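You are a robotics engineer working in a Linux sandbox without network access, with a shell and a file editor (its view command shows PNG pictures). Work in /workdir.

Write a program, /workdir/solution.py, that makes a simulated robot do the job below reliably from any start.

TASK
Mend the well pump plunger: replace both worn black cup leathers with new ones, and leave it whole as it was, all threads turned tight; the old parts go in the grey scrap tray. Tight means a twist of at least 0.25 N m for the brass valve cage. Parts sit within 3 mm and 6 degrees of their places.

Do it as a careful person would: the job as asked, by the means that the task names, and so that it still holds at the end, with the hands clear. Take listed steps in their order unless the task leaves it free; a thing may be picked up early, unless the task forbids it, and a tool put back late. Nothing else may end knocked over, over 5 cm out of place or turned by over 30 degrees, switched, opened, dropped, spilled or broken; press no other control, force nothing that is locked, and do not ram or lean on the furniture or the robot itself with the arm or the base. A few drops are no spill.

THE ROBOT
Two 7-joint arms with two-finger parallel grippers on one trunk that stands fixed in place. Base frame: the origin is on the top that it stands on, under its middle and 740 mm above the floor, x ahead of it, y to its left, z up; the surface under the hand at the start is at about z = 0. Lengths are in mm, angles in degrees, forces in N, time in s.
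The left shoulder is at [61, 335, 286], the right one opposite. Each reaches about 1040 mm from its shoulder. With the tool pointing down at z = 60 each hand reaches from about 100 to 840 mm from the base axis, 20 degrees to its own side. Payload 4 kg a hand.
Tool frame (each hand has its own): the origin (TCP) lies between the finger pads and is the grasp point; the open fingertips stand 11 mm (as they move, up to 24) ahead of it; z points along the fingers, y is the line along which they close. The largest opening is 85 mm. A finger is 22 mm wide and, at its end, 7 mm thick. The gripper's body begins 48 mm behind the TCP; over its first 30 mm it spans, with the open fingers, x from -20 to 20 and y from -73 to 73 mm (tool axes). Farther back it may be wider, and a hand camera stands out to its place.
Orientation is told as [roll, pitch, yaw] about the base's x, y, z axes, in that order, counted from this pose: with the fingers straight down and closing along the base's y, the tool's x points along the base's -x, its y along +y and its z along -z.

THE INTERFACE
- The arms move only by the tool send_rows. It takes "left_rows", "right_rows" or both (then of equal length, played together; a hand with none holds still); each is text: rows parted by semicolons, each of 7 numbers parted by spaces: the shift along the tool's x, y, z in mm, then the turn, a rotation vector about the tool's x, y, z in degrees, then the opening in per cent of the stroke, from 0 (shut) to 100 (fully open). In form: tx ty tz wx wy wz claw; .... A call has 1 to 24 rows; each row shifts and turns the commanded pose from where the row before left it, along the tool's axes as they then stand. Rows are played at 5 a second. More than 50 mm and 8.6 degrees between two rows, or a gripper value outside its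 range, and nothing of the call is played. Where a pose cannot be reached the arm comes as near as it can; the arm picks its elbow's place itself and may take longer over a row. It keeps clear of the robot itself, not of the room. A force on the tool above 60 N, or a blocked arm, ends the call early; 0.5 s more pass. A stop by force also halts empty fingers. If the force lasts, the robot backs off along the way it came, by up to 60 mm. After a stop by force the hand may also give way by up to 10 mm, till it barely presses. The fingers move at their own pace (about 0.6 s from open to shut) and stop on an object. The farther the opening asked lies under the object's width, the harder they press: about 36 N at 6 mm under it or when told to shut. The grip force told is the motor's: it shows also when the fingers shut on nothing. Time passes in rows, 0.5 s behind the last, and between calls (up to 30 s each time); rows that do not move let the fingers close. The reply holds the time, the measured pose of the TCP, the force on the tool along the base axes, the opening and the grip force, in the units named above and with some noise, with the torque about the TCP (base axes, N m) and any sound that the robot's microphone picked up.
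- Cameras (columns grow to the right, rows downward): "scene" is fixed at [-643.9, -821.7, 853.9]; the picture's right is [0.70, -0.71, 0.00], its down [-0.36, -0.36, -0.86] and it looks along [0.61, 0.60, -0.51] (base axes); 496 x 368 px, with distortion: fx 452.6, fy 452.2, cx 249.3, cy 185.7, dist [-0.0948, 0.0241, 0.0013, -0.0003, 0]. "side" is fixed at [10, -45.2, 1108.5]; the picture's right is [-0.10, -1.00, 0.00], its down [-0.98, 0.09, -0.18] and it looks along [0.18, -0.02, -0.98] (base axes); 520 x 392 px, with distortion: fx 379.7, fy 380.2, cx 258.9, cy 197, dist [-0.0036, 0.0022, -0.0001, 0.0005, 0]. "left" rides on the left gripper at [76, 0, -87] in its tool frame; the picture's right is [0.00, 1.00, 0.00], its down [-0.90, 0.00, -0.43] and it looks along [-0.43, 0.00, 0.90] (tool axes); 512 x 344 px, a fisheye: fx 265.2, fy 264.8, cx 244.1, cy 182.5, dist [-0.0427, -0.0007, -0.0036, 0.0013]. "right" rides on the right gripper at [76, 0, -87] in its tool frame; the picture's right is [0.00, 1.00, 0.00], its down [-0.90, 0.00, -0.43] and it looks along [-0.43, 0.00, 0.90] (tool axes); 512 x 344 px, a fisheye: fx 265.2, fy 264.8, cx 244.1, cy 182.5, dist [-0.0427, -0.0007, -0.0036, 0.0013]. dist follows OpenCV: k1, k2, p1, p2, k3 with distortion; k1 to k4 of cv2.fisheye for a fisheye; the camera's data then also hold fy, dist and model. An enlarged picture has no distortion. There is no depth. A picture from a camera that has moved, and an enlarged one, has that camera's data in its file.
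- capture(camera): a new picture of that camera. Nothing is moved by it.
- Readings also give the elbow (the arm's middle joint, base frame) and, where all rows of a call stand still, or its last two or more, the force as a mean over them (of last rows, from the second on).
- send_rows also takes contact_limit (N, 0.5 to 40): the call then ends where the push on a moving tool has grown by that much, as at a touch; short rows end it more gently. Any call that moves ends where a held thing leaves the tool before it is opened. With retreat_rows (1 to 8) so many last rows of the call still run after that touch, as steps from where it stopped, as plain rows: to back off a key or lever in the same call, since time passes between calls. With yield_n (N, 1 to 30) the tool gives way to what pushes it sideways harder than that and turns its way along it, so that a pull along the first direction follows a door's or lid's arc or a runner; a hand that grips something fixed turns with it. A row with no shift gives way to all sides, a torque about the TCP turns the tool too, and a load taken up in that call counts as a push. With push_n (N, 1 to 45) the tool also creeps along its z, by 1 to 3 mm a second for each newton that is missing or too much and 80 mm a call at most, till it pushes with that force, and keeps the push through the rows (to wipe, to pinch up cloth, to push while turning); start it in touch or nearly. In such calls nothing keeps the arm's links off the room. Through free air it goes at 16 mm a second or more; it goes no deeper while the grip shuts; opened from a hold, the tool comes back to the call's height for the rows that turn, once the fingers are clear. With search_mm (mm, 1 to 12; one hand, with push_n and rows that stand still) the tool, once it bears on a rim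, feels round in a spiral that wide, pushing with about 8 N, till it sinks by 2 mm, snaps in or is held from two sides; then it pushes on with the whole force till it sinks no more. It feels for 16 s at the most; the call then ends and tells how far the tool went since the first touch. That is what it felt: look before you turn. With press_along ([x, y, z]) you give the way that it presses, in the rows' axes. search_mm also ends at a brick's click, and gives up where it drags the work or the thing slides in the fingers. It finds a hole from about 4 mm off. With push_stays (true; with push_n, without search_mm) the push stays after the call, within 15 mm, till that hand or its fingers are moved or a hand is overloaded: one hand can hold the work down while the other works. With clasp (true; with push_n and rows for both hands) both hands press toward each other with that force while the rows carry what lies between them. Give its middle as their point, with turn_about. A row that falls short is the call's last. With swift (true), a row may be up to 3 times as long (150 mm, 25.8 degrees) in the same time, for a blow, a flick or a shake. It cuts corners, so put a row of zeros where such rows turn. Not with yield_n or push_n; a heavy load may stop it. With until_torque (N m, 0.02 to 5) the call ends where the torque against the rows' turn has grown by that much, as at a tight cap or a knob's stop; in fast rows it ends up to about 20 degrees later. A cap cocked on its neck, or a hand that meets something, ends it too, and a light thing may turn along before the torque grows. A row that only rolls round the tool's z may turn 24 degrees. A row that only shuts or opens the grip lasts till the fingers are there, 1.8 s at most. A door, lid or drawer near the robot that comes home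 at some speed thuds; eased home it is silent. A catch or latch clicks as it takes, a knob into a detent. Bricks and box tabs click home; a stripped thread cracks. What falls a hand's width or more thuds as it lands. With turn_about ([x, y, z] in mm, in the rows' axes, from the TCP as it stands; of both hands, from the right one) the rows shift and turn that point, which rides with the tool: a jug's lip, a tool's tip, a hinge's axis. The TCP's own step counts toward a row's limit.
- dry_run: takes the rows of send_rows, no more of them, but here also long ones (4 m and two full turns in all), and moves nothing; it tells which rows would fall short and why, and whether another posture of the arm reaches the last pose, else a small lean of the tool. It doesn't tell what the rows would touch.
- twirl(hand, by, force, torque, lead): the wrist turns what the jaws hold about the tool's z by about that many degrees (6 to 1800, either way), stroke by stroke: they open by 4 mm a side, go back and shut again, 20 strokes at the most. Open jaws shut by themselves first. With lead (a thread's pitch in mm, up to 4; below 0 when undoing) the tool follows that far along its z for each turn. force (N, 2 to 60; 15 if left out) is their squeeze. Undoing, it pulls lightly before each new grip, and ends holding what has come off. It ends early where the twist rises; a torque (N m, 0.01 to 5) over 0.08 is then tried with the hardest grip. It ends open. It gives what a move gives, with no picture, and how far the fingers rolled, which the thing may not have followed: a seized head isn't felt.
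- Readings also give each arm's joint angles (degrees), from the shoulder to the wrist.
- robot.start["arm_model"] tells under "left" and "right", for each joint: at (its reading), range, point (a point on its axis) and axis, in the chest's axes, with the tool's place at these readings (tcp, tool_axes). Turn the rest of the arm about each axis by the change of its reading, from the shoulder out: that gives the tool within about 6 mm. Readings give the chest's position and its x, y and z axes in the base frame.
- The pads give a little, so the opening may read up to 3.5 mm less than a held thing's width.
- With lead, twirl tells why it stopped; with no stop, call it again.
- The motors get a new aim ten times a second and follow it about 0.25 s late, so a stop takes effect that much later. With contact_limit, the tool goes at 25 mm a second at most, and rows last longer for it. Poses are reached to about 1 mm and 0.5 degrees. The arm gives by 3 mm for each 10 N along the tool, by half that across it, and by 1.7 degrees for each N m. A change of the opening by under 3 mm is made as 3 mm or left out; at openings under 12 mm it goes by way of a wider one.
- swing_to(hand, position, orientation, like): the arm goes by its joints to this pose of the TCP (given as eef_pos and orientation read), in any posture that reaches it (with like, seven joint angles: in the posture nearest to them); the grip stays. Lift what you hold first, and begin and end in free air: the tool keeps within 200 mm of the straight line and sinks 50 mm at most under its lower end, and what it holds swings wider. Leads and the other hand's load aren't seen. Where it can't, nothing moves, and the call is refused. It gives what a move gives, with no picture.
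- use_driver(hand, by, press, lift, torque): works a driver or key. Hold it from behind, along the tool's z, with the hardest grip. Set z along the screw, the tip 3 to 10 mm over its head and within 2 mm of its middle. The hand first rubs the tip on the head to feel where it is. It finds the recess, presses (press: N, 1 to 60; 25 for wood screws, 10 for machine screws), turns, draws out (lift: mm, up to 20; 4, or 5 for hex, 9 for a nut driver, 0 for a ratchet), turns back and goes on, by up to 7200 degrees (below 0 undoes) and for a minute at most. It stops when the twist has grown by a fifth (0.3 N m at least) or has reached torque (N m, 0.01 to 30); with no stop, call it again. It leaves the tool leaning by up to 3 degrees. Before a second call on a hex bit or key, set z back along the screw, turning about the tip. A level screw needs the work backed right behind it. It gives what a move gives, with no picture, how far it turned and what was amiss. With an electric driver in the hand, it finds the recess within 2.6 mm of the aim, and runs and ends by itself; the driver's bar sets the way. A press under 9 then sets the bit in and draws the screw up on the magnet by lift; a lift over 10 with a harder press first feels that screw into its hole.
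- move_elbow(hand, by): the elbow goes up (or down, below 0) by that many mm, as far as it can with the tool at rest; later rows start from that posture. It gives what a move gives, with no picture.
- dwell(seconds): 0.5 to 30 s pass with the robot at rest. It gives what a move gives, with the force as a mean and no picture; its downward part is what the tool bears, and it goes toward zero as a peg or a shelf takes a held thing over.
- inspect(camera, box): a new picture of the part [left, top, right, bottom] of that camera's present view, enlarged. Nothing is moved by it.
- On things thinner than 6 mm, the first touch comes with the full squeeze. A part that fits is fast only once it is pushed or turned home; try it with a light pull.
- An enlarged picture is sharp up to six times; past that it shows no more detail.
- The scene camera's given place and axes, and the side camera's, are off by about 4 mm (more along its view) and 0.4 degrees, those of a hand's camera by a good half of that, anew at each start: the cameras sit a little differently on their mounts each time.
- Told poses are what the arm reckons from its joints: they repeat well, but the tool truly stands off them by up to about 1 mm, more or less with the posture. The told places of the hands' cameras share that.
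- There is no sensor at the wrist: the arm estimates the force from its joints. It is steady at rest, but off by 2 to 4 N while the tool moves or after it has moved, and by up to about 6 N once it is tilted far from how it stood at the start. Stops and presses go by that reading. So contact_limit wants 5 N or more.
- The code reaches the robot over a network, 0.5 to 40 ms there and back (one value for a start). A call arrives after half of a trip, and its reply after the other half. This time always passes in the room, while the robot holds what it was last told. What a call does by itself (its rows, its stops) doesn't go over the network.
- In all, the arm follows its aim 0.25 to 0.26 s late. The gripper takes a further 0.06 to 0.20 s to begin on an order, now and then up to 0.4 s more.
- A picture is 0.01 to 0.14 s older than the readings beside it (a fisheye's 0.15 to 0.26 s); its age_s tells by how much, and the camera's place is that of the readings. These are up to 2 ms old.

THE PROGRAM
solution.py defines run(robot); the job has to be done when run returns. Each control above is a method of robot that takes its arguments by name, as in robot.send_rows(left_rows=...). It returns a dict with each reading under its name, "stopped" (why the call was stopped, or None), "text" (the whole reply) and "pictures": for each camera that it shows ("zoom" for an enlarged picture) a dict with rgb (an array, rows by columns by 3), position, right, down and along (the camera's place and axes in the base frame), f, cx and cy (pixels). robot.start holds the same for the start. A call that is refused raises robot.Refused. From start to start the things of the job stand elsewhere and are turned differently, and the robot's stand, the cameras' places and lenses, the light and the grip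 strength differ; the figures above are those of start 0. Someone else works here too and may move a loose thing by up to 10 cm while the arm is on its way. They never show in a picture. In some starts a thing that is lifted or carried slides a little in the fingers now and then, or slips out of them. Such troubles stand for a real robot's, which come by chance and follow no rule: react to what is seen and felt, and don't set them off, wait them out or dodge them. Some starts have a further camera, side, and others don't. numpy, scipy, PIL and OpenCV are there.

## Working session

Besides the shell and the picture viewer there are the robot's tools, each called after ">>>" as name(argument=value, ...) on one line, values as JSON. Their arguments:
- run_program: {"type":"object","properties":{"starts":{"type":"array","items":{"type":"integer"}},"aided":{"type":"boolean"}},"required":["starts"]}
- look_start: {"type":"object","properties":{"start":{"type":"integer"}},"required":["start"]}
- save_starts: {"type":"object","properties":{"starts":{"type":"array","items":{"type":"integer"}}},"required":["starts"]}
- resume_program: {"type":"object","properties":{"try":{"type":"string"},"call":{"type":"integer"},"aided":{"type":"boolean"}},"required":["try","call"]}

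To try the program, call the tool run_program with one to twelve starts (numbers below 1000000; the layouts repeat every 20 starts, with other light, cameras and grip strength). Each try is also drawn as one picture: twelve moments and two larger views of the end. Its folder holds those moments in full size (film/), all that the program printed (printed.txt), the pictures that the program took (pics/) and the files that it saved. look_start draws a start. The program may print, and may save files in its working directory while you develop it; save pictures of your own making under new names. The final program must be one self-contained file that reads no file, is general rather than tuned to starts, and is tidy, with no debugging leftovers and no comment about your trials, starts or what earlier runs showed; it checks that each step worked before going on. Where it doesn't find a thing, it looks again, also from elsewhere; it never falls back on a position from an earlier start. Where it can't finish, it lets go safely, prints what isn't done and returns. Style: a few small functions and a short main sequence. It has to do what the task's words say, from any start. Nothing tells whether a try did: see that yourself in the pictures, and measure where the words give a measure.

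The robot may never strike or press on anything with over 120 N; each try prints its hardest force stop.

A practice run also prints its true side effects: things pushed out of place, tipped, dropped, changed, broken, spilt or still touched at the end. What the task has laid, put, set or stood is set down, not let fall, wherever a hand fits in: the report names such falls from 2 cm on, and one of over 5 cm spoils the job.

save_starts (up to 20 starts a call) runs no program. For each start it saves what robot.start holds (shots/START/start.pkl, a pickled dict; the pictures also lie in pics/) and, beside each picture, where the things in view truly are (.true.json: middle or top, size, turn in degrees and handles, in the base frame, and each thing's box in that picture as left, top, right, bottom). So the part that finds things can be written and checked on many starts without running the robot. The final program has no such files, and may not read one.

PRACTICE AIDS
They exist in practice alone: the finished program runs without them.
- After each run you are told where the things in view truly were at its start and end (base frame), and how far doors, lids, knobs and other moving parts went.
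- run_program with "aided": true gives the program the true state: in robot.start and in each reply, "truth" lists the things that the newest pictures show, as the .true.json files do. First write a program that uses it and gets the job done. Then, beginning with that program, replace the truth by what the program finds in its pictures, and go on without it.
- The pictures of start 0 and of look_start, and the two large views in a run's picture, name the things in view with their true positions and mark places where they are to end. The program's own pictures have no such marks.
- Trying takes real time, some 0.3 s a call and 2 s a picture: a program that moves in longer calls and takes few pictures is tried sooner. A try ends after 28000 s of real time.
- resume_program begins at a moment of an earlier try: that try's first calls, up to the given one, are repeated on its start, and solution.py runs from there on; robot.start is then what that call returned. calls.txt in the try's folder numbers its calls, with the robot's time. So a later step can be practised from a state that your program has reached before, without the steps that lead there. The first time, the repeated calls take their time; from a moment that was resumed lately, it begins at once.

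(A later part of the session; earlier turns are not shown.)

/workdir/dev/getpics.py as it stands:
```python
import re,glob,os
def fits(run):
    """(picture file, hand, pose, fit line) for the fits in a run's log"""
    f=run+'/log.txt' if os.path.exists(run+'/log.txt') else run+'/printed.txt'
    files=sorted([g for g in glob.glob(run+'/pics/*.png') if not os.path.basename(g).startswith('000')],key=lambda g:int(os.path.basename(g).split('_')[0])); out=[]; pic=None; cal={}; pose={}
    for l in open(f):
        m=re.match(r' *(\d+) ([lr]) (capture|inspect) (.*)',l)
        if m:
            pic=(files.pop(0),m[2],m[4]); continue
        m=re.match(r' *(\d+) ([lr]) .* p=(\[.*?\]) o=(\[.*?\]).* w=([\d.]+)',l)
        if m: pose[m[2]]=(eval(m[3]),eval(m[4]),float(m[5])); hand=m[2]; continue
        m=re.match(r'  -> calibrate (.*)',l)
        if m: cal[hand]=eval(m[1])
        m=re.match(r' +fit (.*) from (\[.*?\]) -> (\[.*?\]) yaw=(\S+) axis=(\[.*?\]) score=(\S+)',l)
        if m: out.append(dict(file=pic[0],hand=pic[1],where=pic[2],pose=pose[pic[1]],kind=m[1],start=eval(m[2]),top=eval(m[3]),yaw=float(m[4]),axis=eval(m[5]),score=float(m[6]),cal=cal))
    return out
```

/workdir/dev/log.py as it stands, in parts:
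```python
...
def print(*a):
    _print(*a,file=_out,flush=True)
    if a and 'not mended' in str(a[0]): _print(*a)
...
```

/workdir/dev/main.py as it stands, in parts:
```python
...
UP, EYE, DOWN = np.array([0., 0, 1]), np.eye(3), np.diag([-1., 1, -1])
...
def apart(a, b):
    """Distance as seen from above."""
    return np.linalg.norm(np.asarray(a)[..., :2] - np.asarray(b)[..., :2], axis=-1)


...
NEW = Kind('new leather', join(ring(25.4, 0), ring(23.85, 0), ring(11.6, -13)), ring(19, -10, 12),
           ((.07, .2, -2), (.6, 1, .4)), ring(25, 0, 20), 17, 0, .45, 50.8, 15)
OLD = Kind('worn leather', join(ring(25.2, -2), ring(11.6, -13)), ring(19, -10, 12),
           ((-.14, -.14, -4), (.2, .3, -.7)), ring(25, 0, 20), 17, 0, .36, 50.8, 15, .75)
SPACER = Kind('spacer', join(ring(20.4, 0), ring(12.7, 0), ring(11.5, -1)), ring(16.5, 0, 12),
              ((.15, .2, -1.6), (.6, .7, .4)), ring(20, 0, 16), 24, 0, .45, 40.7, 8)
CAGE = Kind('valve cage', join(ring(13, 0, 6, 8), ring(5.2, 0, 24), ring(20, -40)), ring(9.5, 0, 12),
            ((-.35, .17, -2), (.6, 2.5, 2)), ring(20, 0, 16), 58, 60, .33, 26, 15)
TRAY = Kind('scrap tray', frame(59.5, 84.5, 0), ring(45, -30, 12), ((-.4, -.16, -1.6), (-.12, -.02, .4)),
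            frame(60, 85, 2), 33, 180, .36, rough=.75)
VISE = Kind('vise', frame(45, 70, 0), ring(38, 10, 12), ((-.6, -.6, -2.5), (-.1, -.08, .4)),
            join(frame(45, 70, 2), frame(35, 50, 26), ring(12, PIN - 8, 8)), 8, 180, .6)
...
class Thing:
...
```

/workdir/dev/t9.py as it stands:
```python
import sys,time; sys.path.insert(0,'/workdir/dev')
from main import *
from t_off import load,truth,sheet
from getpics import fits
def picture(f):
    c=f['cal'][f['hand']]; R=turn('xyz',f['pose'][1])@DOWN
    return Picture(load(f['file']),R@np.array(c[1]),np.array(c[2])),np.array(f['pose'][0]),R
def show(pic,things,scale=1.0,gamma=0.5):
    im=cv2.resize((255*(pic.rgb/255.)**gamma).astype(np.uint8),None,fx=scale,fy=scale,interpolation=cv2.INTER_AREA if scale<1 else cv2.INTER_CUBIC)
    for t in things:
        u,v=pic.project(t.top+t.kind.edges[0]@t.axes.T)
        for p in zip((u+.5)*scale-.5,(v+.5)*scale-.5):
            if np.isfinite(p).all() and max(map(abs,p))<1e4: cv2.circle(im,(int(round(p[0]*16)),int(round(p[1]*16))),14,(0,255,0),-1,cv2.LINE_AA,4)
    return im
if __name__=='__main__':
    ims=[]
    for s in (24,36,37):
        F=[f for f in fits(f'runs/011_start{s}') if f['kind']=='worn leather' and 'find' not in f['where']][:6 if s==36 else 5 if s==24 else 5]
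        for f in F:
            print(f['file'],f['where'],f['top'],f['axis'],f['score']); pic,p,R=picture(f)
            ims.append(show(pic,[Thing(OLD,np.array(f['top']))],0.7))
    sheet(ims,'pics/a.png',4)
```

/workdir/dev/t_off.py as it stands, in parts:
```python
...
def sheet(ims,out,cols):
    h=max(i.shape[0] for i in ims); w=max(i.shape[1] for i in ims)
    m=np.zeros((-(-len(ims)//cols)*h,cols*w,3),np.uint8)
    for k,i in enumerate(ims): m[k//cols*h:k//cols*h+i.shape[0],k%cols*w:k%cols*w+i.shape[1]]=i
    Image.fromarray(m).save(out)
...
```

```bash
cd /workdir && for s in 42 47; do echo "## $s"; awk '/== move new leather/{f=1} f' runs/012_start$s/log.txt | grep -vE 'inspect|capture|grip_cage|screw_on|release_cage|fit valve' | sed -e 's/ q=\[[^]]*\]//' -e 's/; the commanded.*//' -e 's/ M=\[[^]]*\]//' -e 's/ tint=.*//' -e "s/\['stopped in row/[/" | cut -c1-170 | head -120; done
```

```text
## 42
== move new leather
  -> grasp ('left', 210, -15)
 238 l go<rise<travel               t=312.5 p=[269.6, -243.2, 200.6] o=[0.1, -8.7, 60.0] F=[-0.5, 1.5, 0.0] w=65.2 
 239 l go<travel<take               t=317.0 p=[112.6, 62.9, 198.5] o=[0.2, -15.2, -149.8] F=[1.3, 0.7, -1.6] w=65.2 
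 240 l go<travel<take               t=318.2 p=[114.6, 63.7, 104.4] o=[-0.1, -14.7, -150.1] F=[-0.3, 0.8, 1.1] w=64.8 
       fit new leather from [108.9, 60.8, 17.0] -> [109.8, 64.2, 17.0] yaw=-0.0 axis=[0.0, 0.0, 1.0] score=0.53
 243 l go<take<move                 t=320.3 p=[113.9, 66.9, 51.9] o=[-0.3, -15.2, -149.7] F=[-0.3, 0.9, 0.2] w=65.2 
 244 l go<lower<take                t=321.7 p=[114.3, 66.6, 38.5] o=[0.1, -15.0, -150.3] F=[0.8, 0.2, 0.6] w=65.2 
 245 l go<lower<take                t=323.0 p=[114.7, 67.0, 24.4] o=[0.1, -15.0, -149.9] F=[0.4, 0.8, 0.6] w=64.8 
 246 l grip<take<move               t=324.1 p=[114.7, 67.1, 24.5] o=[0.1, -15.0, -149.9] F=[0.6, 0.7, 0.9] w=49.2 
 247 l go<rise<take                 t=325.9 p=[114.2, 67.5, 141.2] o=[0.1, -15.0, -149.9] F=[0.3, -0.1, -1.8] w=49.2 
        TRUTH new tan cup leather [([109.0, 65.0, 125.0], 27.0, 0)]
  -> take True
 248 l go<carry<put                 t=331.3 p=[249.4, 48.9, 139.9] o=[0.1, -15.0, 22.8] F=[0.3, 0.1, -0.3] w=49.2 
        TRUTH new tan cup leather [([254.0, 51.0, 124.0], -160.0, 0)]
 249 l go<carry<put                 t=332.0 p=[255.6, 47.5, 140.4] o=[-0.1, -14.6, 15.0] F=[0.5, 0.1, -1.0] w=49.2 
        TRUTH new tan cup leather [([260.0, 49.0, 124.0], -168.0, 0)]
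       fit new leather from [260.5, 49.2, 140.6] -> [261.8, 49.4, 131.3] yaw=15.1 axis=[0.01, 0.0, 1.0] score=0.71
  -> look_in_hand (np.float64(-15.2), [-4.2, -0.11, 10.35])
 252 l go<set_down<put              t=334.2 p=[253.5, 48.8, 135.7] o=[0.1, -15.6, 14.5] F=[-0.1, -0.5, 0.5] w=49.2 
        TRUTH new tan cup leather [([258.0, 50.0, 120.0], -169.0, 1)]
 253 l go<lower<set_down            t=335.5 p=[253.9, 48.4, 120.8] o=[0.1, -14.9, 15.1] F=[-0.7, 1.4, -0.9] w=49.2 
        TRUTH new tan cup leather [([258.0, 50.0, 105.0], -168.0, 0)]
 254 l go<lower<set_down            t=337.5 p=[254.0, 48.8, 107.2] o=[-0.1, -15.4, 15.1] F=[0.5, -0.2, 0.0] w=48.8 
        TRUTH new tan cup leather [([259.0, 50.0, 91.0], -166.0, 3)]
 255 l go<lower<set_down            t=338.9 p=[254.1, 48.8, 98.6] o=[-0.1, -15.5, 15.1] F=[3.0, -0.2, -1.9] w=48.8 ["stopped in row 4 (left hand): the force on the tool c
        TRUTH new tan cup leather [([259.0, 50.0, 83.0], -166.0, 4)]
  -> set_down False
 256 l go<rise<carry                t=339.8 p=[253.0, 49.4, 141.8] o=[-0.1, -14.8, 15.1] F=[-1.3, -0.2, -1.6] w=48.8 
        TRUTH new tan cup leather [([258.0, 50.0, 126.0], -166.0, 3)]
 257 l go<carry<put                 t=340.6 p=[253.5, 47.8, 141.5] o=[0.4, -15.2, 15.0] F=[-0.3, -0.5, -1.1] w=48.8 
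        TRUTH new tan cup leather [([258.0, 49.0, 126.0], -166.0, 3)]
       fit new leather from [259.9, 49.3, 140.7] -> [265.9, 51.0, 126.9] yaw=15.1 axis=[0.07, 0.01, 1.0] score=0.41
  -> look_in_hand (np.float64(-19.0), [-8.64, -0.07, 17.53])
 260 l go<set_down<put              t=342.7 p=[246.8, 47.2, 140.4] o=[-0.1, -19.2, 14.6] F=[-0.3, 0.4, -1.0] w=48.8 
        TRUTH new tan cup leather [([253.0, 49.0, 125.0], -167.0, 7)]
 261 l go<lower<set_down            t=344.1 p=[247.4, 46.7, 126.5] o=[-0.1, -19.1, 15.1] F=[0.9, 0.3, -2.0] w=48.8 
        TRUTH new tan cup leather [([253.0, 48.0, 111.0], -166.0, 7)]
 262 l go<lower<set_down            t=345.4 p=[246.8, 46.7, 119.0] o=[0.0, -19.1, 15.1] F=[0.8, -0.4, -1.3] w=48.8 ["stopped in row 4 (left hand): the force on the tool c
        TRUTH new tan cup leather [([253.0, 48.0, 104.0], -166.0, 9)]
  -> set_down False
 263 l go<rise<carry                t=346.3 p=[246.4, 46.8, 147.0] o=[0.2, -18.7, 15.0] F=[-0.6, 0.2, -1.7] w=48.8 
        TRUTH new tan cup leather [([252.0, 48.0, 132.0], -166.0, 9)]
 264 l go<carry<put                 t=348.4 p=[257.3, 36.3, 146.8] o=[-0.2, -18.9, 75.3] F=[-1.4, 1.3, 0.7] w=48.8 
        TRUTH new tan cup leather [([259.0, 43.0, 131.0], -106.0, 9)]
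        TRUTH new tan cup leather [([258.0, 43.0, 131.0], -106.0, 9)]
       fit new leather from [260.6, 49.8, 141.0] -> [258.8, 43.7, 138.3] yaw=75.0 axis=[-0.04, -0.15, 0.99] score=0.59
  -> look_in_hand (np.float64(-9.7), [-4.39, 0.09, 10.43])
 267 l go<set_down<put              t=350.8 p=[260.1, 43.8, 136.6] o=[0.2, -9.7, 75.0] F=[-0.7, 0.2, -0.5] w=48.8 
        TRUTH new tan cup leather [([261.0, 48.0, 120.0], -106.0, 1)]
 268 l go<lower<set_down            t=352.1 p=[259.5, 44.9, 121.9] o=[0.2, -9.8, 75.0] F=[-0.1, 0.6, 0.1] w=48.8 
        TRUTH new tan cup leather [([260.0, 49.0, 106.0], -106.0, 1)]
 269 l go<lower<set_down            t=353.5 p=[259.3, 45.5, 107.4] o=[-0.2, -9.7, 75.1] F=[0.1, 1.7, -0.4] w=48.8 
        TRUTH new tan cup leather [([260.0, 49.0, 91.0], -106.0, 1)]
 270 l go<lower<set_down            t=354.8 p=[259.1, 45.3, 94.2] o=[-0.2, -9.9, 75.2] F=[0.5, 5.6, 1.5] w=48.8 
        TRUTH new tan cup leather [([260.0, 49.0, 78.0], -106.0, 1)]
 271 l go<lower<set_down            t=356.2 p=[259.3, 45.2, 78.5] o=[0.1, -10.0, 74.7] F=[-0.5, 7.3, 0.6] w=48.8 
        TRUTH new tan cup leather [([260.0, 49.0, 62.0], -106.0, 1)]
 272 l go<lower<set_down            t=357.4 p=[259.4, 45.3, 73.2] o=[0.2, -10.0, 74.8] F=[-1.6, 2.3, 0.1] w=48.8 ["stopped in row 3 (left hand): the force on the tool cha
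        TRUTH new tan cup leather [([260.0, 49.0, 57.0], -106.0, 1)]
  -> set_down True
 273 l grip<put<move                t=358.5 p=[259.4, 45.3, 73.1] o=[0.2, -10.0, 74.8] F=[-1.0, 0.9, -0.4] w=64.8 
        TRUTH new tan cup leather [([260.0, 49.0, 57.0], -106.0, 0)]
 274 l go<rise<put                  t=359.7 p=[259.6, 45.1, 153.4] o=[0.1, -9.8, 74.8] F=[0.1, 0.4, 0.1] w=64.8 
       fit new leather from [260.1, 50.3, 65.0] -> [260.8, 50.7, 63.9] yaw=74.8 axis=[0.0, 0.0, 1.0] score=0.70
  -> put True
  -> move done
== move spacer
  -> grasp ('left', 270, 0)
 277 l go<rise<travel               t=362.0 p=[259.1, 45.3, 200.3] o=[-0.4, -9.6, 75.4] F=[-0.7, 1.5, -0.5] w=54.8 
 278 l go<travel<take               t=364.0 p=[350.7, 154.1, 199.8] o=[0.0, 0.4, 29.8] F=[-0.5, 1.1, 0.8] w=54.8 
 279 l go<travel<take               t=365.1 p=[351.7, 154.9, 116.1] o=[0.3, -0.1, 29.8] F=[-0.8, 0.8, 0.3] w=54.8 
       fit spacer from [350.7, 154.4, 24.0] -> [351.4, 154.3, 24.0] yaw=120.0 axis=[0.0, 0.0, 1.0] score=0.67
 282 l go<take<move                 t=367.3 p=[350.9, 154.5, 65.2] o=[0.3, -0.1, 30.4] F=[-0.2, 0.0, 0.0] w=54.8 
        TRUTH bronze spacer [([388.0, 197.0, 12.0], -60.0, 0)]
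 283 l go<lower<take                t=368.6 p=[351.7, 154.3, 50.6] o=[-0.4, 0.1, 29.9] F=[0.6, 1.4, 0.4] w=54.8 
        TRUTH bronze spacer [([391.0, 201.0, 12.0], -59.0, 0)]
 284 l go<lower<take                t=369.9 p=[351.4, 153.7, 37.0] o=[0.3, -0.1, 29.9] F=[-1.7, -0.2, -0.1] w=54.8 
 285 l grip<take<move               t=370.9 p=[350.9, 154.1, 37.6] o=[0.3, -0.1, 29.9] F=[-1.4, -0.3, 0.7] w=32.0 
 286 l grip<take<move               t=372.0 p=[350.9, 154.1, 37.5] o=[0.3, -0.1, 29.9] F=[-1.4, -0.3, 0.7] w=54.8 
  -> take False
== find spacer
 287 l go<rise<travel               t=373.6 p=[350.4, 154.6, 200.7] o=[-0.2, -0.2, 29.9] F=[-1.0, 0.2, -0.8] w=84.8 
 288 l go<travel<sightings          t=376.1 p=[352.1, 154.1, 299.4] o=[0.4, 0.2, 105.2] F=[-0.1, 0.9, 1.3] w=84.8 
       fit spacer from [392.5, 202.5, 24.0] -> [392.5, 201.2, 24.0] yaw=-0.0 axis=[0.0, 0.0, 1.0] score=0.76
       fit spacer from [345.0, 245.0, 24.0] -> [342.5, 241.2, 24.0] yaw=-0.0 axis=[0.0, 0.0, 1.0] score=0.33
       fit spacer from [392.5, 201.2, 24.0] -> [391.5, 201.9, 24.0] yaw=-0.0 axis=[0.0, 0.0, 1.0] score=0.89
  -> find found
  -> grasp ('right', 345, 0)
 293 l go<leave<use                 t=380.3 p=[269.2, 89.9, 399.7] o=[-0.3, 9.9, 90.2] F=[0.1, 1.0, -0.4] w=84.8 
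 294 l swing<park<leave             t=385.2 p=[260.1, 419.7, 500.1] o=[0.0, -0.1, 142.5] F=[-0.8, 0.6, -1.4] w=84.8 
 295 r swing<use<travel             t=388.7 p=[269.4, -89.5, 399.7] o=[0.2, 9.8, -90.2] F=[-1.5, 1.1, 0.7] w=85.2 
 296 r go<travel<take               t=391.5 p=[390.3, 203.1, 200.5] o=[0.1, 0.1, -14.6] F=[0.2, 1.3, -0.2] w=55.2 
 297 r go<travel<take               t=392.6 p=[391.6, 201.5, 117.5] o=[-0.1, 0.1, -15.2] F=[0.1, 1.6, 0.3] w=55.2 
       fit spacer from [391.5, 201.9, 24.0] -> [391.2, 201.5, 24.0] yaw=-0.0 axis=[0.0, 0.0, 1.0] score=0.62
 300 r go<take<move                 t=394.8 p=[391.1, 201.9, 65.3] o=[0.0, 0.1, -15.2] F=[0.1, 1.3, 0.3] w=55.2 
 301 r go<lower<take                t=396.1 p=[390.9, 201.5, 50.6] o=[0.0, 0.1, -14.7] F=[-0.2, 0.1, 1.4] w=55.2 
 302 r go<lower<take                t=397.4 p=[391.0, 201.3, 37.1] o=[-0.2, -0.3, -15.2] F=[-0.3, 1.1, 0.4] w=55.2 
 303 r grip<take<move               t=399.3 p=[391.1, 201.1, 37.3] o=[-0.3, -0.3, -15.2] F=[-0.4, 0.9, 0.1] w=40.4 
 304 r go<rise<take                 t=401.0 p=[391.6, 200.1, 152.8] o=[0.2, 0.0, -14.7] F=[0.2, 0.2, -2.5] w=40.4 
        TRUTH bronze spacer [([391.0, 200.0, 127.0], -59.0, 1)]
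  -> take True
 305 r go<carry<put                 t=403.2 p=[259.0, 50.1, 153.5] o=[0.2, 0.1, -75.4] F=[-0.1, 1.5, -1.2] w=40.4 
        TRUTH bronze spacer [([259.0, 51.0, 129.0], -120.0, 1)]
        TRUTH bronze spacer [([259.0, 51.0, 128.0], -119.0, 0)]
       fit spacer from [259.3, 50.4, 148.2] -> [259.8, 48.8, 136.7] yaw=-75.2 axis=[-0.01, 0.02, 1.0] score=0.70
  -> look_in_hand (np.float64(1.1), [-1.69, 0.01, 16.53])
 308 r go<set_down<put              t=405.5 p=[259.6, 51.3, 150.9] o=[-0.2, 1.2, -75.3] F=[-1.5, 1.6, 1.0] w=40.4 
        TRUTH bronze spacer [([260.0, 52.0, 126.0], -119.0, 1)]
 309 r go<lower<set_down            t=406.8 p=[259.9, 52.1, 137.0] o=[-0.2, 1.1, -74.7] F=[-0.4, 1.7, -0.3] w=40.4 
        TRUTH bronze spacer [([260.0, 53.0, 112.0], -119.0, 1)]
 310 r go<lower<set_down            t=408.2 p=[259.8, 50.2, 123.3] o=[0.4, 1.0, -74.7] F=[0.1, 0.6, -3.1] w=40.4 
        TRUTH bronze spacer [([260.0, 51.0, 98.0], -118.0, 2)]
 311 r go<lower<set_down            t=409.5 p=[260.1, 50.4, 117.1] o=[-0.1, 1.2, -75.1] F=[-0.7, 1.2, 0.2] w=40.4 ["stopped in row 4 (right hand): the force on the tool c
        TRUTH bronze spacer [([260.0, 51.0, 92.0], -118.0, 2)]
  -> set_down False
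 312 r go<rise<carry                t=410.7 p=[259.0, 51.3, 156.7] o=[0.2, 0.9, -75.1] F=[0.0, 0.4, 0.2] w=40.4 
        TRUTH bronze spacer [([259.0, 52.0, 131.0], -119.0, 3)]
 313 r go<carry<put                 t=411.4 p=[261.0, 51.5, 157.1] o=[-0.1, 1.2, -75.1] F=[-0.1, -0.9, -0.7] w=40.4 
        TRUTH bronze spacer [([261.0, 52.0, 132.0], -119.0, 2)]
## 47
== move new leather
  -> grasp ('left', 15, 0)
 257 l go<rise<travel               t=330.3 p=[218.6, -239.8, 200.6] o=[-0.1, -8.5, 60.0] F=[-3.7, -0.3, 0.8] w=65.2 
 258 l go<travel<take               t=333.3 p=[300.5, 141.7, 198.8] o=[-0.2, 0.3, 14.6] F=[-1.1, -0.4, 0.4] w=65.2 
 259 l go<travel<take               t=334.4 p=[300.2, 142.8, 103.1] o=[0.5, -0.1, 15.1] F=[-0.7, 1.2, -1.0] w=65.2 
       fit new leather from [299.2, 142.0, 17.0] -> [299.0, 141.7, 17.0] yaw=-0.0 axis=[0.0, 0.0, 1.0] score=0.62
 262 l go<take<move                 t=336.5 p=[298.8, 141.5, 50.2] o=[0.2, -0.1, 15.2] F=[-1.6, -0.2, -0.2] w=65.2 
 263 l go<lower<take                t=337.8 p=[299.2, 141.4, 37.1] o=[-0.3, 0.2, 14.8] F=[-1.5, 1.7, 0.1] w=65.2 
 264 l go<lower<take                t=339.1 p=[298.8, 142.3, 23.0] o=[-0.2, 0.2, 14.8] F=[-1.4, -2.3, 0.1] w=65.2 
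 265 l grip<take<move               t=340.7 p=[299.1, 141.4, 23.2] o=[-0.2, 0.2, 15.3] F=[-0.1, 0.9, 1.4] w=48.4 
 266 l go<rise<take                 t=342.4 p=[298.7, 141.3, 139.0] o=[0.1, -0.3, 14.8] F=[-2.8, 1.1, -0.3] w=48.4 
        TRUTH new tan cup leather [([299.0, 141.0, 125.0], 87.0, 0)]
  -> take True
 267 l go<carry<put                 t=344.2 p=[208.5, 50.1, 138.8] o=[0.2, 0.0, 14.9] F=[0.4, -0.5, 0.0] w=48.4 
        TRUTH new tan cup leather [([208.0, 50.0, 124.0], 87.0, 0)]
        TRUTH new tan cup leather [([209.0, 50.0, 125.0], 87.0, 0)]
       fit new leather from [208.9, 50.3, 141.1] -> [208.8, 50.5, 130.9] yaw=14.9 axis=[0.02, 0.0, 1.0] score=0.61
  -> look_in_hand (np.float64(-0.8), [0.01, 0.2, 8.22])
 270 l go<set_down<put              t=346.3 p=[208.9, 49.7, 135.2] o=[0.2, -0.9, 14.9] F=[-1.7, 0.1, 2.5] w=48.4 
        TRUTH new tan cup leather [([209.0, 50.0, 121.0], 87.0, 1)]
 271 l go<lower<set_down            t=347.6 p=[209.6, 50.7, 120.8] o=[-0.3, -1.0, 14.9] F=[-1.5, 0.8, 1.1] w=48.4 
        TRUTH new tan cup leather [([210.0, 51.0, 106.0], 87.0, 1)]
 272 l go<lower<set_down            t=348.9 p=[209.2, 50.2, 105.9] o=[0.1, -0.7, 15.4] F=[0.9, 1.3, -0.6] w=48.4 
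        TRUTH new tan cup leather [([209.0, 50.0, 92.0], 88.0, 0)]
 273 l go<lower<set_down            t=350.3 p=[209.2, 50.3, 97.7] o=[0.1, -0.6, 14.9] F=[-1.1, 1.4, -2.2] w=48.4 ["stopped in row 4 (left hand): the force on the tool cha
        TRUTH new tan cup leather [([209.0, 50.0, 83.0], 87.0, 0)]
  -> set_down False
 274 l go<rise<carry                t=351.2 p=[208.6, 50.1, 141.9] o=[0.0, -1.0, 15.0] F=[-2.0, -0.3, -0.9] w=48.4 
        TRUTH new tan cup leather [([208.0, 50.0, 128.0], 87.0, 1)]
 275 l go<carry<put                 t=351.9 p=[209.2, 50.1, 141.0] o=[0.1, -1.0, 15.0] F=[-1.6, -1.5, -0.3] w=48.4 
        TRUTH new tan cup leather [([209.0, 50.0, 127.0], 87.0, 1)]
       fit new leather from [209.3, 49.9, 141.3] -> [209.2, 50.3, 133.8] yaw=15.0 axis=[-0.0, -0.0, 1.0] score=0.63
  -> look_in_hand (np.float64(-0.8), [-0.03, 0.58, 7.72])
 278 l go<set_down<put              t=354.0 p=[209.2, 49.6, 134.1] o=[0.1, -1.0, 15.0] F=[-1.7, 0.0, 0.7] w=48.4 
        TRUTH new tan cup leather [([209.0, 49.0, 120.0], 87.0, 1)]
 279 l go<lower<set_down            t=355.3 p=[208.6, 49.7, 119.7] o=[-0.1, -0.5, 14.9] F=[-0.7, -0.6, 1.3] w=48.4 
        TRUTH new tan cup leather [([208.0, 49.0, 105.0], 87.0, 0)]
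 280 l go<lower<set_down            t=356.7 p=[209.4, 49.5, 113.6] o=[-0.1, -0.5, 14.9] F=[0.0, 2.0, 2.2] w=48.4 ["stopped in row 4 (left hand): the force on the tool cha
        TRUTH new tan cup leather [([209.0, 49.0, 99.0], 87.0, 0)]
  -> set_down False
 281 l go<rise<carry                t=357.4 p=[209.3, 49.7, 140.9] o=[0.0, -1.0, 15.5] F=[-2.5, 0.2, -0.7] w=48.4 
        TRUTH new tan cup leather [([209.0, 49.0, 126.0], 88.0, 1)]
 282 l go<carry<put                 t=358.1 p=[209.4, 49.5, 140.7] o=[0.0, -1.0, 15.0] F=[-1.9, 1.1, 0.6] w=48.4 
        TRUTH new tan cup leather [([209.0, 49.0, 126.0], 87.0, 1)]
       fit new leather from [209.3, 50.1, 141.0] -> [209.3, 49.6, 132.8] yaw=15.0 axis=[-0.0, -0.0, 1.0] score=0.62
  -> look_in_hand (np.float64(-0.8), [0.11, 0.11, 7.88])
 285 l go<set_down<put              t=360.1 p=[209.8, 50.6, 134.8] o=[0.0, -1.0, 15.0] F=[-1.6, 0.3, 1.5] w=48.4 
        TRUTH new tan cup leather [([210.0, 50.0, 120.0], 87.0, 1)]
 286 l go<lower<set_down            t=361.4 p=[210.0, 49.6, 120.6] o=[0.0, -0.5, 15.0] F=[0.1, 0.7, -0.8] w=48.4 
        TRUTH new tan cup leather [([210.0, 49.0, 106.0], 87.0, 0)]
 287 l go<lower<set_down            t=362.8 p=[209.7, 50.2, 105.7] o=[0.2, -1.0, 14.9] F=[1.0, 1.4, -0.1] w=48.4 
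        TRUTH new tan cup leather [([210.0, 50.0, 91.0], 87.0, 1)]
 288 l go<lower<set_down            t=364.1 p=[210.7, 50.2, 92.1] o=[-0.3, -1.1, 14.9] F=[-0.7, 1.5, -0.1] w=48.4 
        TRUTH new tan cup leather [([211.0, 50.0, 78.0], 87.0, 1)]
 289 l go<lower<set_down            t=365.4 p=[209.6, 50.5, 76.8] o=[-0.3, -0.6, 14.9] F=[-1.1, -0.7, 0.3] w=48.4 
        TRUTH new tan cup leather [([209.0, 50.0, 63.0], 87.0, 0)]
 290 l go<lower<set_down            t=366.6 p=[209.6, 50.3, 70.9] o=[0.2, -0.5, 14.9] F=[-1.2, 0.6, 1.6] w=48.4 ["stopped in row 4 (left hand): the force on the tool chan
        TRUTH new tan cup leather [([209.0, 50.0, 57.0], 87.0, 0)]
  -> set_down True
 291 l grip<put<move                t=367.5 p=[209.5, 50.2, 70.9] o=[0.2, -1.0, 14.8] F=[-0.8, -1.3, -0.5] w=64.8 
        TRUTH new tan cup leather [([210.0, 49.0, 57.0], 87.0, 0)]
 292 l go<rise<put                  t=368.6 p=[209.8, 50.4, 151.9] o=[0.0, -0.5, 15.3] F=[-2.4, 0.8, -0.7] w=64.8 
       fit new leather from [209.1, 50.3, 65.0] -> [210.0, 49.9, 63.4] yaw=14.9 axis=[0.0, 0.0, 1.0] score=0.68
  -> put True
  -> move done
== move spacer
  -> grasp ('left', 0, 0)
 295 l go<rise<travel               t=370.9 p=[209.7, 50.1, 199.7] o=[-0.2, -1.0, 14.8] F=[-3.4, -0.9, -1.2] w=54.8 
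 296 l go<travel<take               t=373.1 p=[86.9, -135.8, 199.3] o=[-0.1, 0.0, 59.9] F=[-1.1, 1.1, 0.3] w=54.8 
 297 l go<travel<take               t=374.2 p=[87.7, -133.7, 116.7] o=[0.1, -0.2, 59.9] F=[-1.7, 2.6, 1.8] w=54.8 
       fit spacer from [87.0, -134.8, 24.0] -> [86.9, -134.5, 24.0] yaw=59.7 axis=[0.0, 0.0, 1.0] score=0.58
 300 l go<take<move                 t=376.5 p=[86.4, -134.0, 65.3] o=[0.3, 0.1, 59.4] F=[0.9, -0.3, 0.5] w=54.8 
 301 l go<lower<take                t=377.8 p=[87.1, -134.6, 51.2] o=[0.0, -0.2, 59.9] F=[0.2, 0.0, 0.6] w=54.8 
 302 l go<lower<take                t=379.1 p=[86.9, -134.4, 37.4] o=[0.0, -0.2, 59.9] F=[0.6, 0.2, 1.4] w=54.8 
 303 l grip<take<move               t=380.2 p=[86.5, -135.5, 37.6] o=[-0.4, 0.2, 59.5] F=[0.4, 0.4, 0.2] w=40.8 
        TRUTH bronze spacer [([87.0, -135.0, 12.0], -106.0, 0)]
 304 l go<rise<take                 t=381.9 p=[86.9, -135.8, 153.0] o=[0.1, -0.1, 59.5] F=[-1.0, 0.4, -1.4] w=40.8 
        TRUTH bronze spacer [([88.0, -135.0, 128.0], -106.0, 1)]
  -> take True
 305 l go<carry<put                 t=384.2 p=[208.6, 51.7, 153.6] o=[0.3, -0.2, 75.4] F=[-2.0, 0.1, -0.6] w=40.8 
        TRUTH bronze spacer [([209.0, 53.0, 128.0], -90.0, 1)]
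        TRUTH bronze spacer [([209.0, 52.0, 128.0], -90.0, 1)]
       fit spacer from [208.5, 51.3, 148.4] -> [208.1, 53.5, 137.6] yaw=75.3 axis=[0.0, -0.02, 1.0] score=0.74
  -> look_in_hand (np.float64(0.5), [-2.01, 0.89, 15.78])
 308 l go<set_down<put              t=386.4 p=[209.8, 48.5, 149.3] o=[-0.1, 0.8, 74.9] F=[-1.8, 2.2, -1.1] w=40.8 
        TRUTH bronze spacer [([210.0, 49.0, 124.0], -90.0, 1)]
 309 l go<lower<set_down            t=387.7 p=[209.3, 48.9, 135.4] o=[-0.2, 0.8, 74.9] F=[-1.2, 1.2, -1.5] w=40.8 
        TRUTH bronze spacer [([210.0, 49.0, 110.0], -90.0, 1)]
 310 l go<lower<set_down            t=389.0 p=[209.5, 48.2, 122.8] o=[0.1, 0.3, 74.9] F=[0.1, 1.5, -2.5] w=40.8 
        TRUTH bronze spacer [([210.0, 49.0, 97.0], -90.0, 2)]
 311 l go<lower<set_down            t=390.3 p=[209.5, 48.9, 108.4] o=[0.2, 0.2, 75.5] F=[0.3, 3.0, -2.4] w=40.8 
        TRUTH bronze spacer [([210.0, 50.0, 83.0], -90.0, 3)]
 312 l go<lower<set_down            t=391.5 p=[209.3, 49.0, 103.9] o=[0.0, 0.4, 75.0] F=[-1.2, 3.4, -1.3] w=40.8 ["stopped in row 3 (left hand): the force on the tool cha
        TRUTH bronze spacer [([210.0, 50.0, 78.0], -90.0, 2)]
  -> set_down False
 313 l go<rise<carry                t=392.4 p=[209.3, 47.3, 155.0] o=[-0.1, 0.5, 74.9] F=[-2.6, 1.2, -2.1] w=40.8 
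        TRUTH bronze spacer [([210.0, 48.0, 130.0], -90.0, 2)]
 314 l go<carry<put                 t=393.1 p=[209.5, 49.1, 156.3] o=[-0.1, 0.6, 75.0] F=[-2.1, 0.6, -3.0] w=40.8 
        TRUTH bronze spacer [([210.0, 50.0, 131.0], -90.0, 2)]
       fit spacer from [209.3, 51.0, 148.5] -> [209.4, 50.4, 140.8] yaw=75.0 axis=[-0.01, -0.04, 1.0] score=0.73
  -> look_in_hand (np.float64(2.9), [-1.47, 0.59, 15.47])
 317 l go<set_down<put              t=395.2 p=[209.6, 49.1, 149.5] o=[0.4, 3.2, 75.0] F=[-2.0, 1.8, 0.0] w=40.8 
        TRUTH bronze spacer [([210.0, 49.0, 124.0], -90.0, 1)]
 318 l go<lower<set_down            t=396.5 p=[209.5, 50.2, 135.2] o=[0.0, 2.9, 75.0] F=[-0.6, -1.5, -1.9] w=40.8 
        TRUTH bronze spacer [([210.0, 50.0, 110.0], -90.0, 0)]
 319 l go<lower<set_down            t=397.8 p=[209.8, 49.6, 123.1] o=[0.0, 2.9, 75.0] F=[-0.2, 1.5, 0.6] w=40.8 
        TRUTH bronze spacer [([210.0, 49.0, 98.0], -90.0, 1)]
 320 l go<lower<set_down            t=399.1 p=[209.5, 49.6, 108.4] o=[0.0, 2.7, 75.1] F=[-0.5, 2.4, 1.1] w=40.8 
        TRUTH bronze spacer [([210.0, 50.0, 83.0], -90.0, 1)]
 321 l go<lower<set_down            t=400.3 p=[209.4, 49.7, 102.6] o=[0.0, 2.9, 75.0] F=[1.2, 1.5, -0.5] w=40.8 ["stopped in row 4 (left hand): the force on the tool chan
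        TRUTH bronze spacer [([210.0, 50.0, 77.0], -90.0, 1)]
  -> set_down False
 322 l go<rise<carry                t=401.2 p=[209.0, 49.1, 156.0] o=[0.0, 2.9, 75.0] F=[-2.0, -0.3, -2.4] w=40.8 
        TRUTH bronze spacer [([209.0, 49.0, 131.0], -90.0, 1)]
 323 l go<carry<put                 t=402.0 p=[210.2, 49.2, 155.2] o=[0.0, 2.9, 75.0] F=[-1.7, 0.2, -2.8] w=40.8 
        TRUTH bronze spacer [([210.0, 49.0, 130.0], -90.0, 1)]
       fit spacer from [209.7, 49.9, 147.8] -> [209.5, 49.6, 140.2] yaw=75.0 axis=[-0.0, -0.01, 1.0] score=0.73
  -> look_in_hand (np.float64(3.7), [-1.07, 0.68, 15.07])
 326 l go<set_down<put              t=404.1 p=[210.9, 50.2, 148.9] o=[-0.3, 3.3, 75.0] F=[-0.4, 0.4, -1.3] w=40.8 
        TRUTH bronze spacer [([211.0, 50.0, 123.0], -90.0, 1)]
```

```bash
cd /workdir && cat > dev/t13.py <<'EOF'
import sys,re,pickle; sys.path.insert(0,'/workdir/dev')
from t9 import *
K={k.name:k for k in (NEW,OLD,SPACER,CAGE,TRAY,VISE)}
NAMES={'new leather':'new tan','worn leather':'worn black','spacer':'bronze','valve cage':'brass'}
def inhand(run):
    """in-hand pictures with the true middle of the part"""
    F=[f for f in fits(run) if 'look_in_hand' in f['where']]; k=0; last={}
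    for l in open(run+'/log.txt'):
        m=re.match(r' +TRUTH (.*?) (\[.*)',l)
        if m: last.setdefault(m[1][:6],[]).extend(eval(m[2]))
        if '-> look_in_hand' in l:
            f=F[k]; k+=1; p=np.array(f['pose'][0])
            c=[x for x in last[NAMES[f['kind']][:6]] if apart(np.array(x[0]),p)<25 and abs(x[0][2]-p[2])<60][-1]
            f['true']=np.array(c[0])+K[f['kind']].tall/2*UP; f['tilt']=c[2]; f['hold']=l.split('look_in_hand')[1]
    return F
if __name__=='__main__':
    ims=[]; allf=[]
    for s in (41,42,43,45,46,47,48):
        for f in inhand(f'runs/012_start{s}'):
            e=np.array(f['top'])-f['true']; tilt=np.degrees(np.arccos(min(1,np.array(f['axis'])[2]/np.linalg.norm(f['axis']))))
            allf.append(f)
            if f['kind'] in('new leather','spacer'): print(s,f['file'][-12:],f['kind'],np.round(e,1),'tilt',round(tilt),f['tilt'],f['score'])
            if f['kind'] in('new leather','spacer') and np.linalg.norm(e)>2.2:
                pic,p,R=picture(f); ax=np.array(f['axis']); x=np.cross([0,1,0],ax); x/=np.linalg.norm(x)
                ims.append(show(pic,[Thing(K[f['kind']],np.array(f['top']),np.c_[x,np.cross(ax,x),ax])],.75))
    pickle.dump(allf,open('dev/inhand.pkl','wb'))
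    sheet(ims[:12],'pics/a.png',4)
EOF
python3 dev/t13.py
```

```text
Traceback (most recent call last):
  File "/workdir/dev/t13.py", line 19, in <module>
    for f in inhand(f'runs/012_start{s}'):
             ~~~~~~^^^^^^^^^^^^^^^^^^^^^^
  File "/workdir/dev/t13.py", line 13, in inhand
    c=[x for x in last[NAMES[f['kind']][:6]] if apart(np.array(x[0]),p)<25 and abs(x[0][2]-p[2])<60][-1]
                  ~~~~^^^^^^^^^^^^^^^^^^^^^^
KeyError: 'brass'
```

View /workdir/pics/a.png

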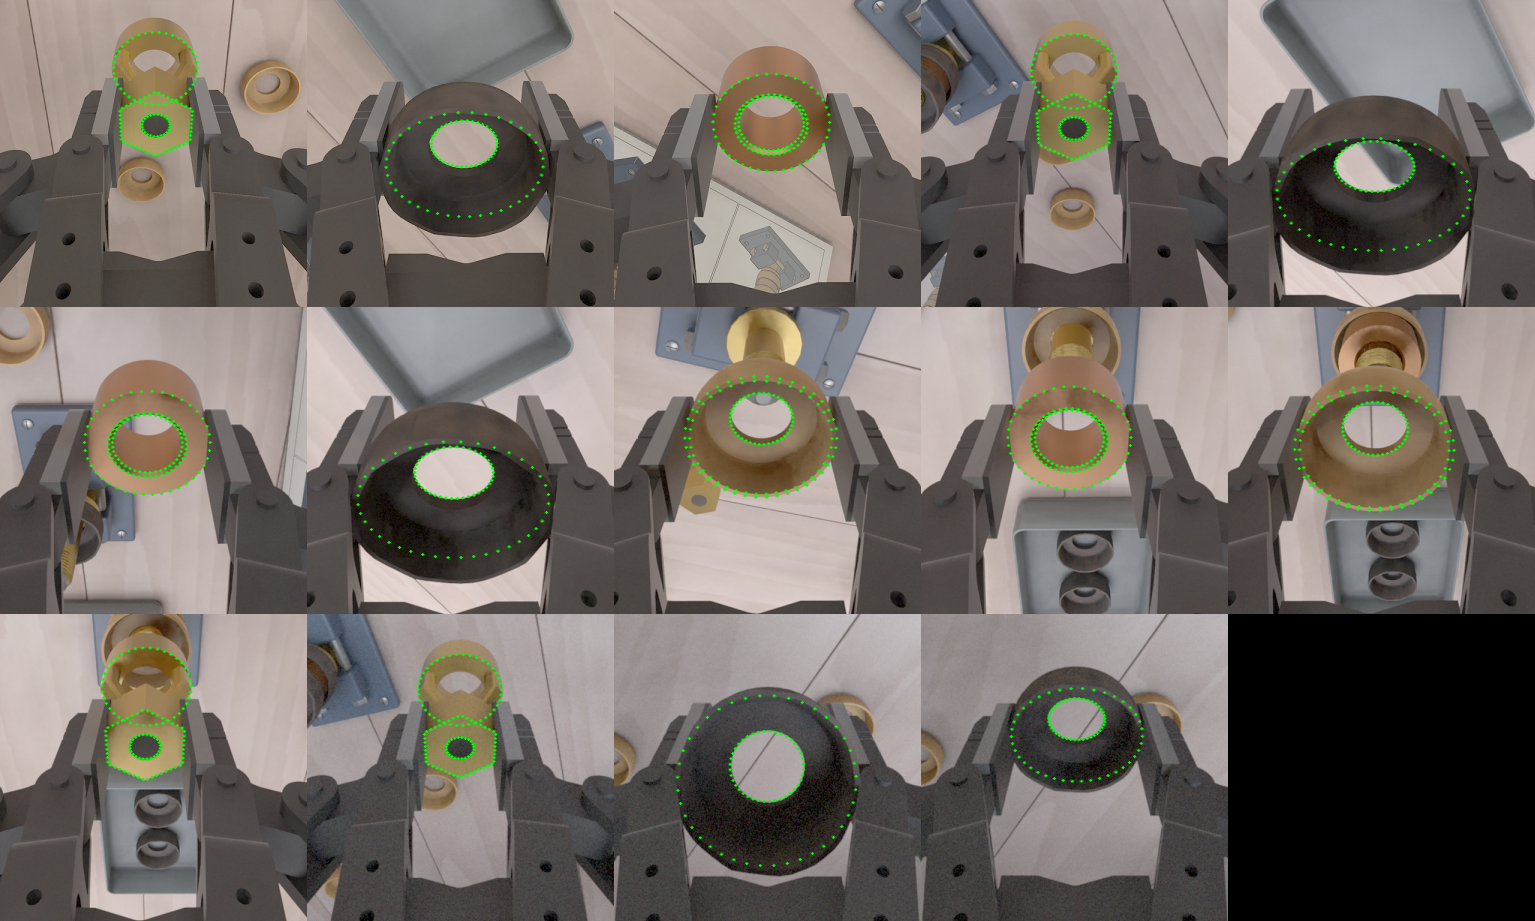

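```bash
cd /workdir && sed -i 's/m\[1\]\[:6\]/m[1][:5]/; s/NAMES\[f\[.kind.\]\]\[:6\]/NAMES[f["kind"]][:5]/' dev/t13.py && python3 dev/t13.py
```

```text
41 293_zoom.png spacer [ 2.2  0.6 -3.1] tilt 1 0 0.7
41 344_zoom.png new leather [ 1.5  0.  -1.3] tilt 0 0 0.7
41 369_zoom.png spacer [ 0.8  0.9 -1.6] tilt 1 0 0.81
41 378_zoom.png spacer [ 0.7  0.3 -1.9] tilt 1 1 0.8
41 406_zoom.png new leather [ 1.  -1.6 -1.3] tilt 0 0 0.64
42 235_zoom.png spacer [-0.6  0.9 -2.1] tilt 1 0 0.84
42 288_zoom.png new leather [ 1.8  0.4 -1.2] tilt 1 0 0.71
42 297_zoom.png new leather [ 7.9  2.  -7.6] tilt 4 3 0.41
42 304_zoom.png new leather [ 0.8  0.7 -1.2] tilt 9 9 0.59
42 348_zoom.png spacer [ 0.8 -2.2 -3.3] tilt 1 0 0.7
42 356_zoom.png spacer [-0.1 -0.9 -2.2] tilt 2 2 0.75
42 365_zoom.png spacer [-0.3 -0.2 -1.9] tilt 3 3 0.75
42 389_zoom.png new leather [ 0.1 -1.3 -1.4] tilt 0 0 0.82
43 246_zoom.png spacer [ 1.4  1.5 -1.7] tilt 1 1 0.87
43 301_zoom.png new leather [ 1.1 -0.6 -1.4] tilt 0 0 0.7
43 325_zoom.png spacer [ 0.3 -1.  -2.1] tilt 0 0 0.75
43 350_zoom.png new leather [ 0.7  0.6 -2.1] tilt 0 0 0.83
45 227_zoom.png spacer [-0.3  1.9 -2.4] tilt 2 1 0.82
45 282_zoom.png new leather [-0.9 -0.8 -1.5] tilt 1 1 0.88
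45 307_zoom.png spacer [-0.1 -0.8 -1.7] tilt 0 1 0.93
45 331_zoom.png new leather [-0.2 -0.7 -1.4] tilt 1 0 0.95
46 226_zoom.png spacer [-0.1  0.7 -1.6] tilt 0 0 0.88
46 279_zoom.png new leather [ 0.2  0.3 -2. ] tilt 0 1 0.7
46 287_zoom.png new leather [ 0.8  0.6 -1.5] tilt 1 1 0.71
46 311_zoom.png spacer [ 0.3  1.6 -1.5] tilt 0 0 0.89
46 318_zoom.png spacer [-0.4  1.2 -1.3] tilt 1 1 0.9
46 343_zoom.png new leather [ 0.9  1.4 -1.5] tilt 0 0 0.67
47 255_zoom.png spacer [ 1.1  5.3 -7.6] tilt 4 0 0.47
47 307_zoom.png new leather [-0.2  0.5 -2.6] tilt 1 0 0.61
47 315_zoom.png new leather [ 0.2  0.3 -1.7] tilt 0 1 0.63
47 322_zoom.png new leather [ 0.3  0.6 -1.7] tilt 0 1 0.62
47 347_zoom.png spacer [-0.9  1.5 -2.4] tilt 1 1 0.74
47 356_zoom.png spacer [-0.6  0.4 -2.2] tilt 2 2 0.73
47 366_zoom.png spacer [-0.5  0.6 -1.8] tilt 1 1 0.73
47 375_zoom.png spacer [-1.   0.5 -1.6] tilt 1 1 0.76
47 418_zoom.png new leather [ 0.6  0.  -1.7] tilt 1 0 0.84
47 426_zoom.png new leather [-0.4  0.1 -1.1] tilt 0 0 0.82
48 225_zoom.png spacer [ 0.8  0.8 -2.7] tilt 0 0 0.57
48 307_zoom.png new leather [ 0.3 -0.6 -1.6] tilt 0 0 0.77
48 331_zoom.png spacer [-0.2 -0.7 -1.2] tilt 0 0 0.77
48 355_zoom.png new leather [-0.2 -0.8 -0.9] tilt 1 0 0.77
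```

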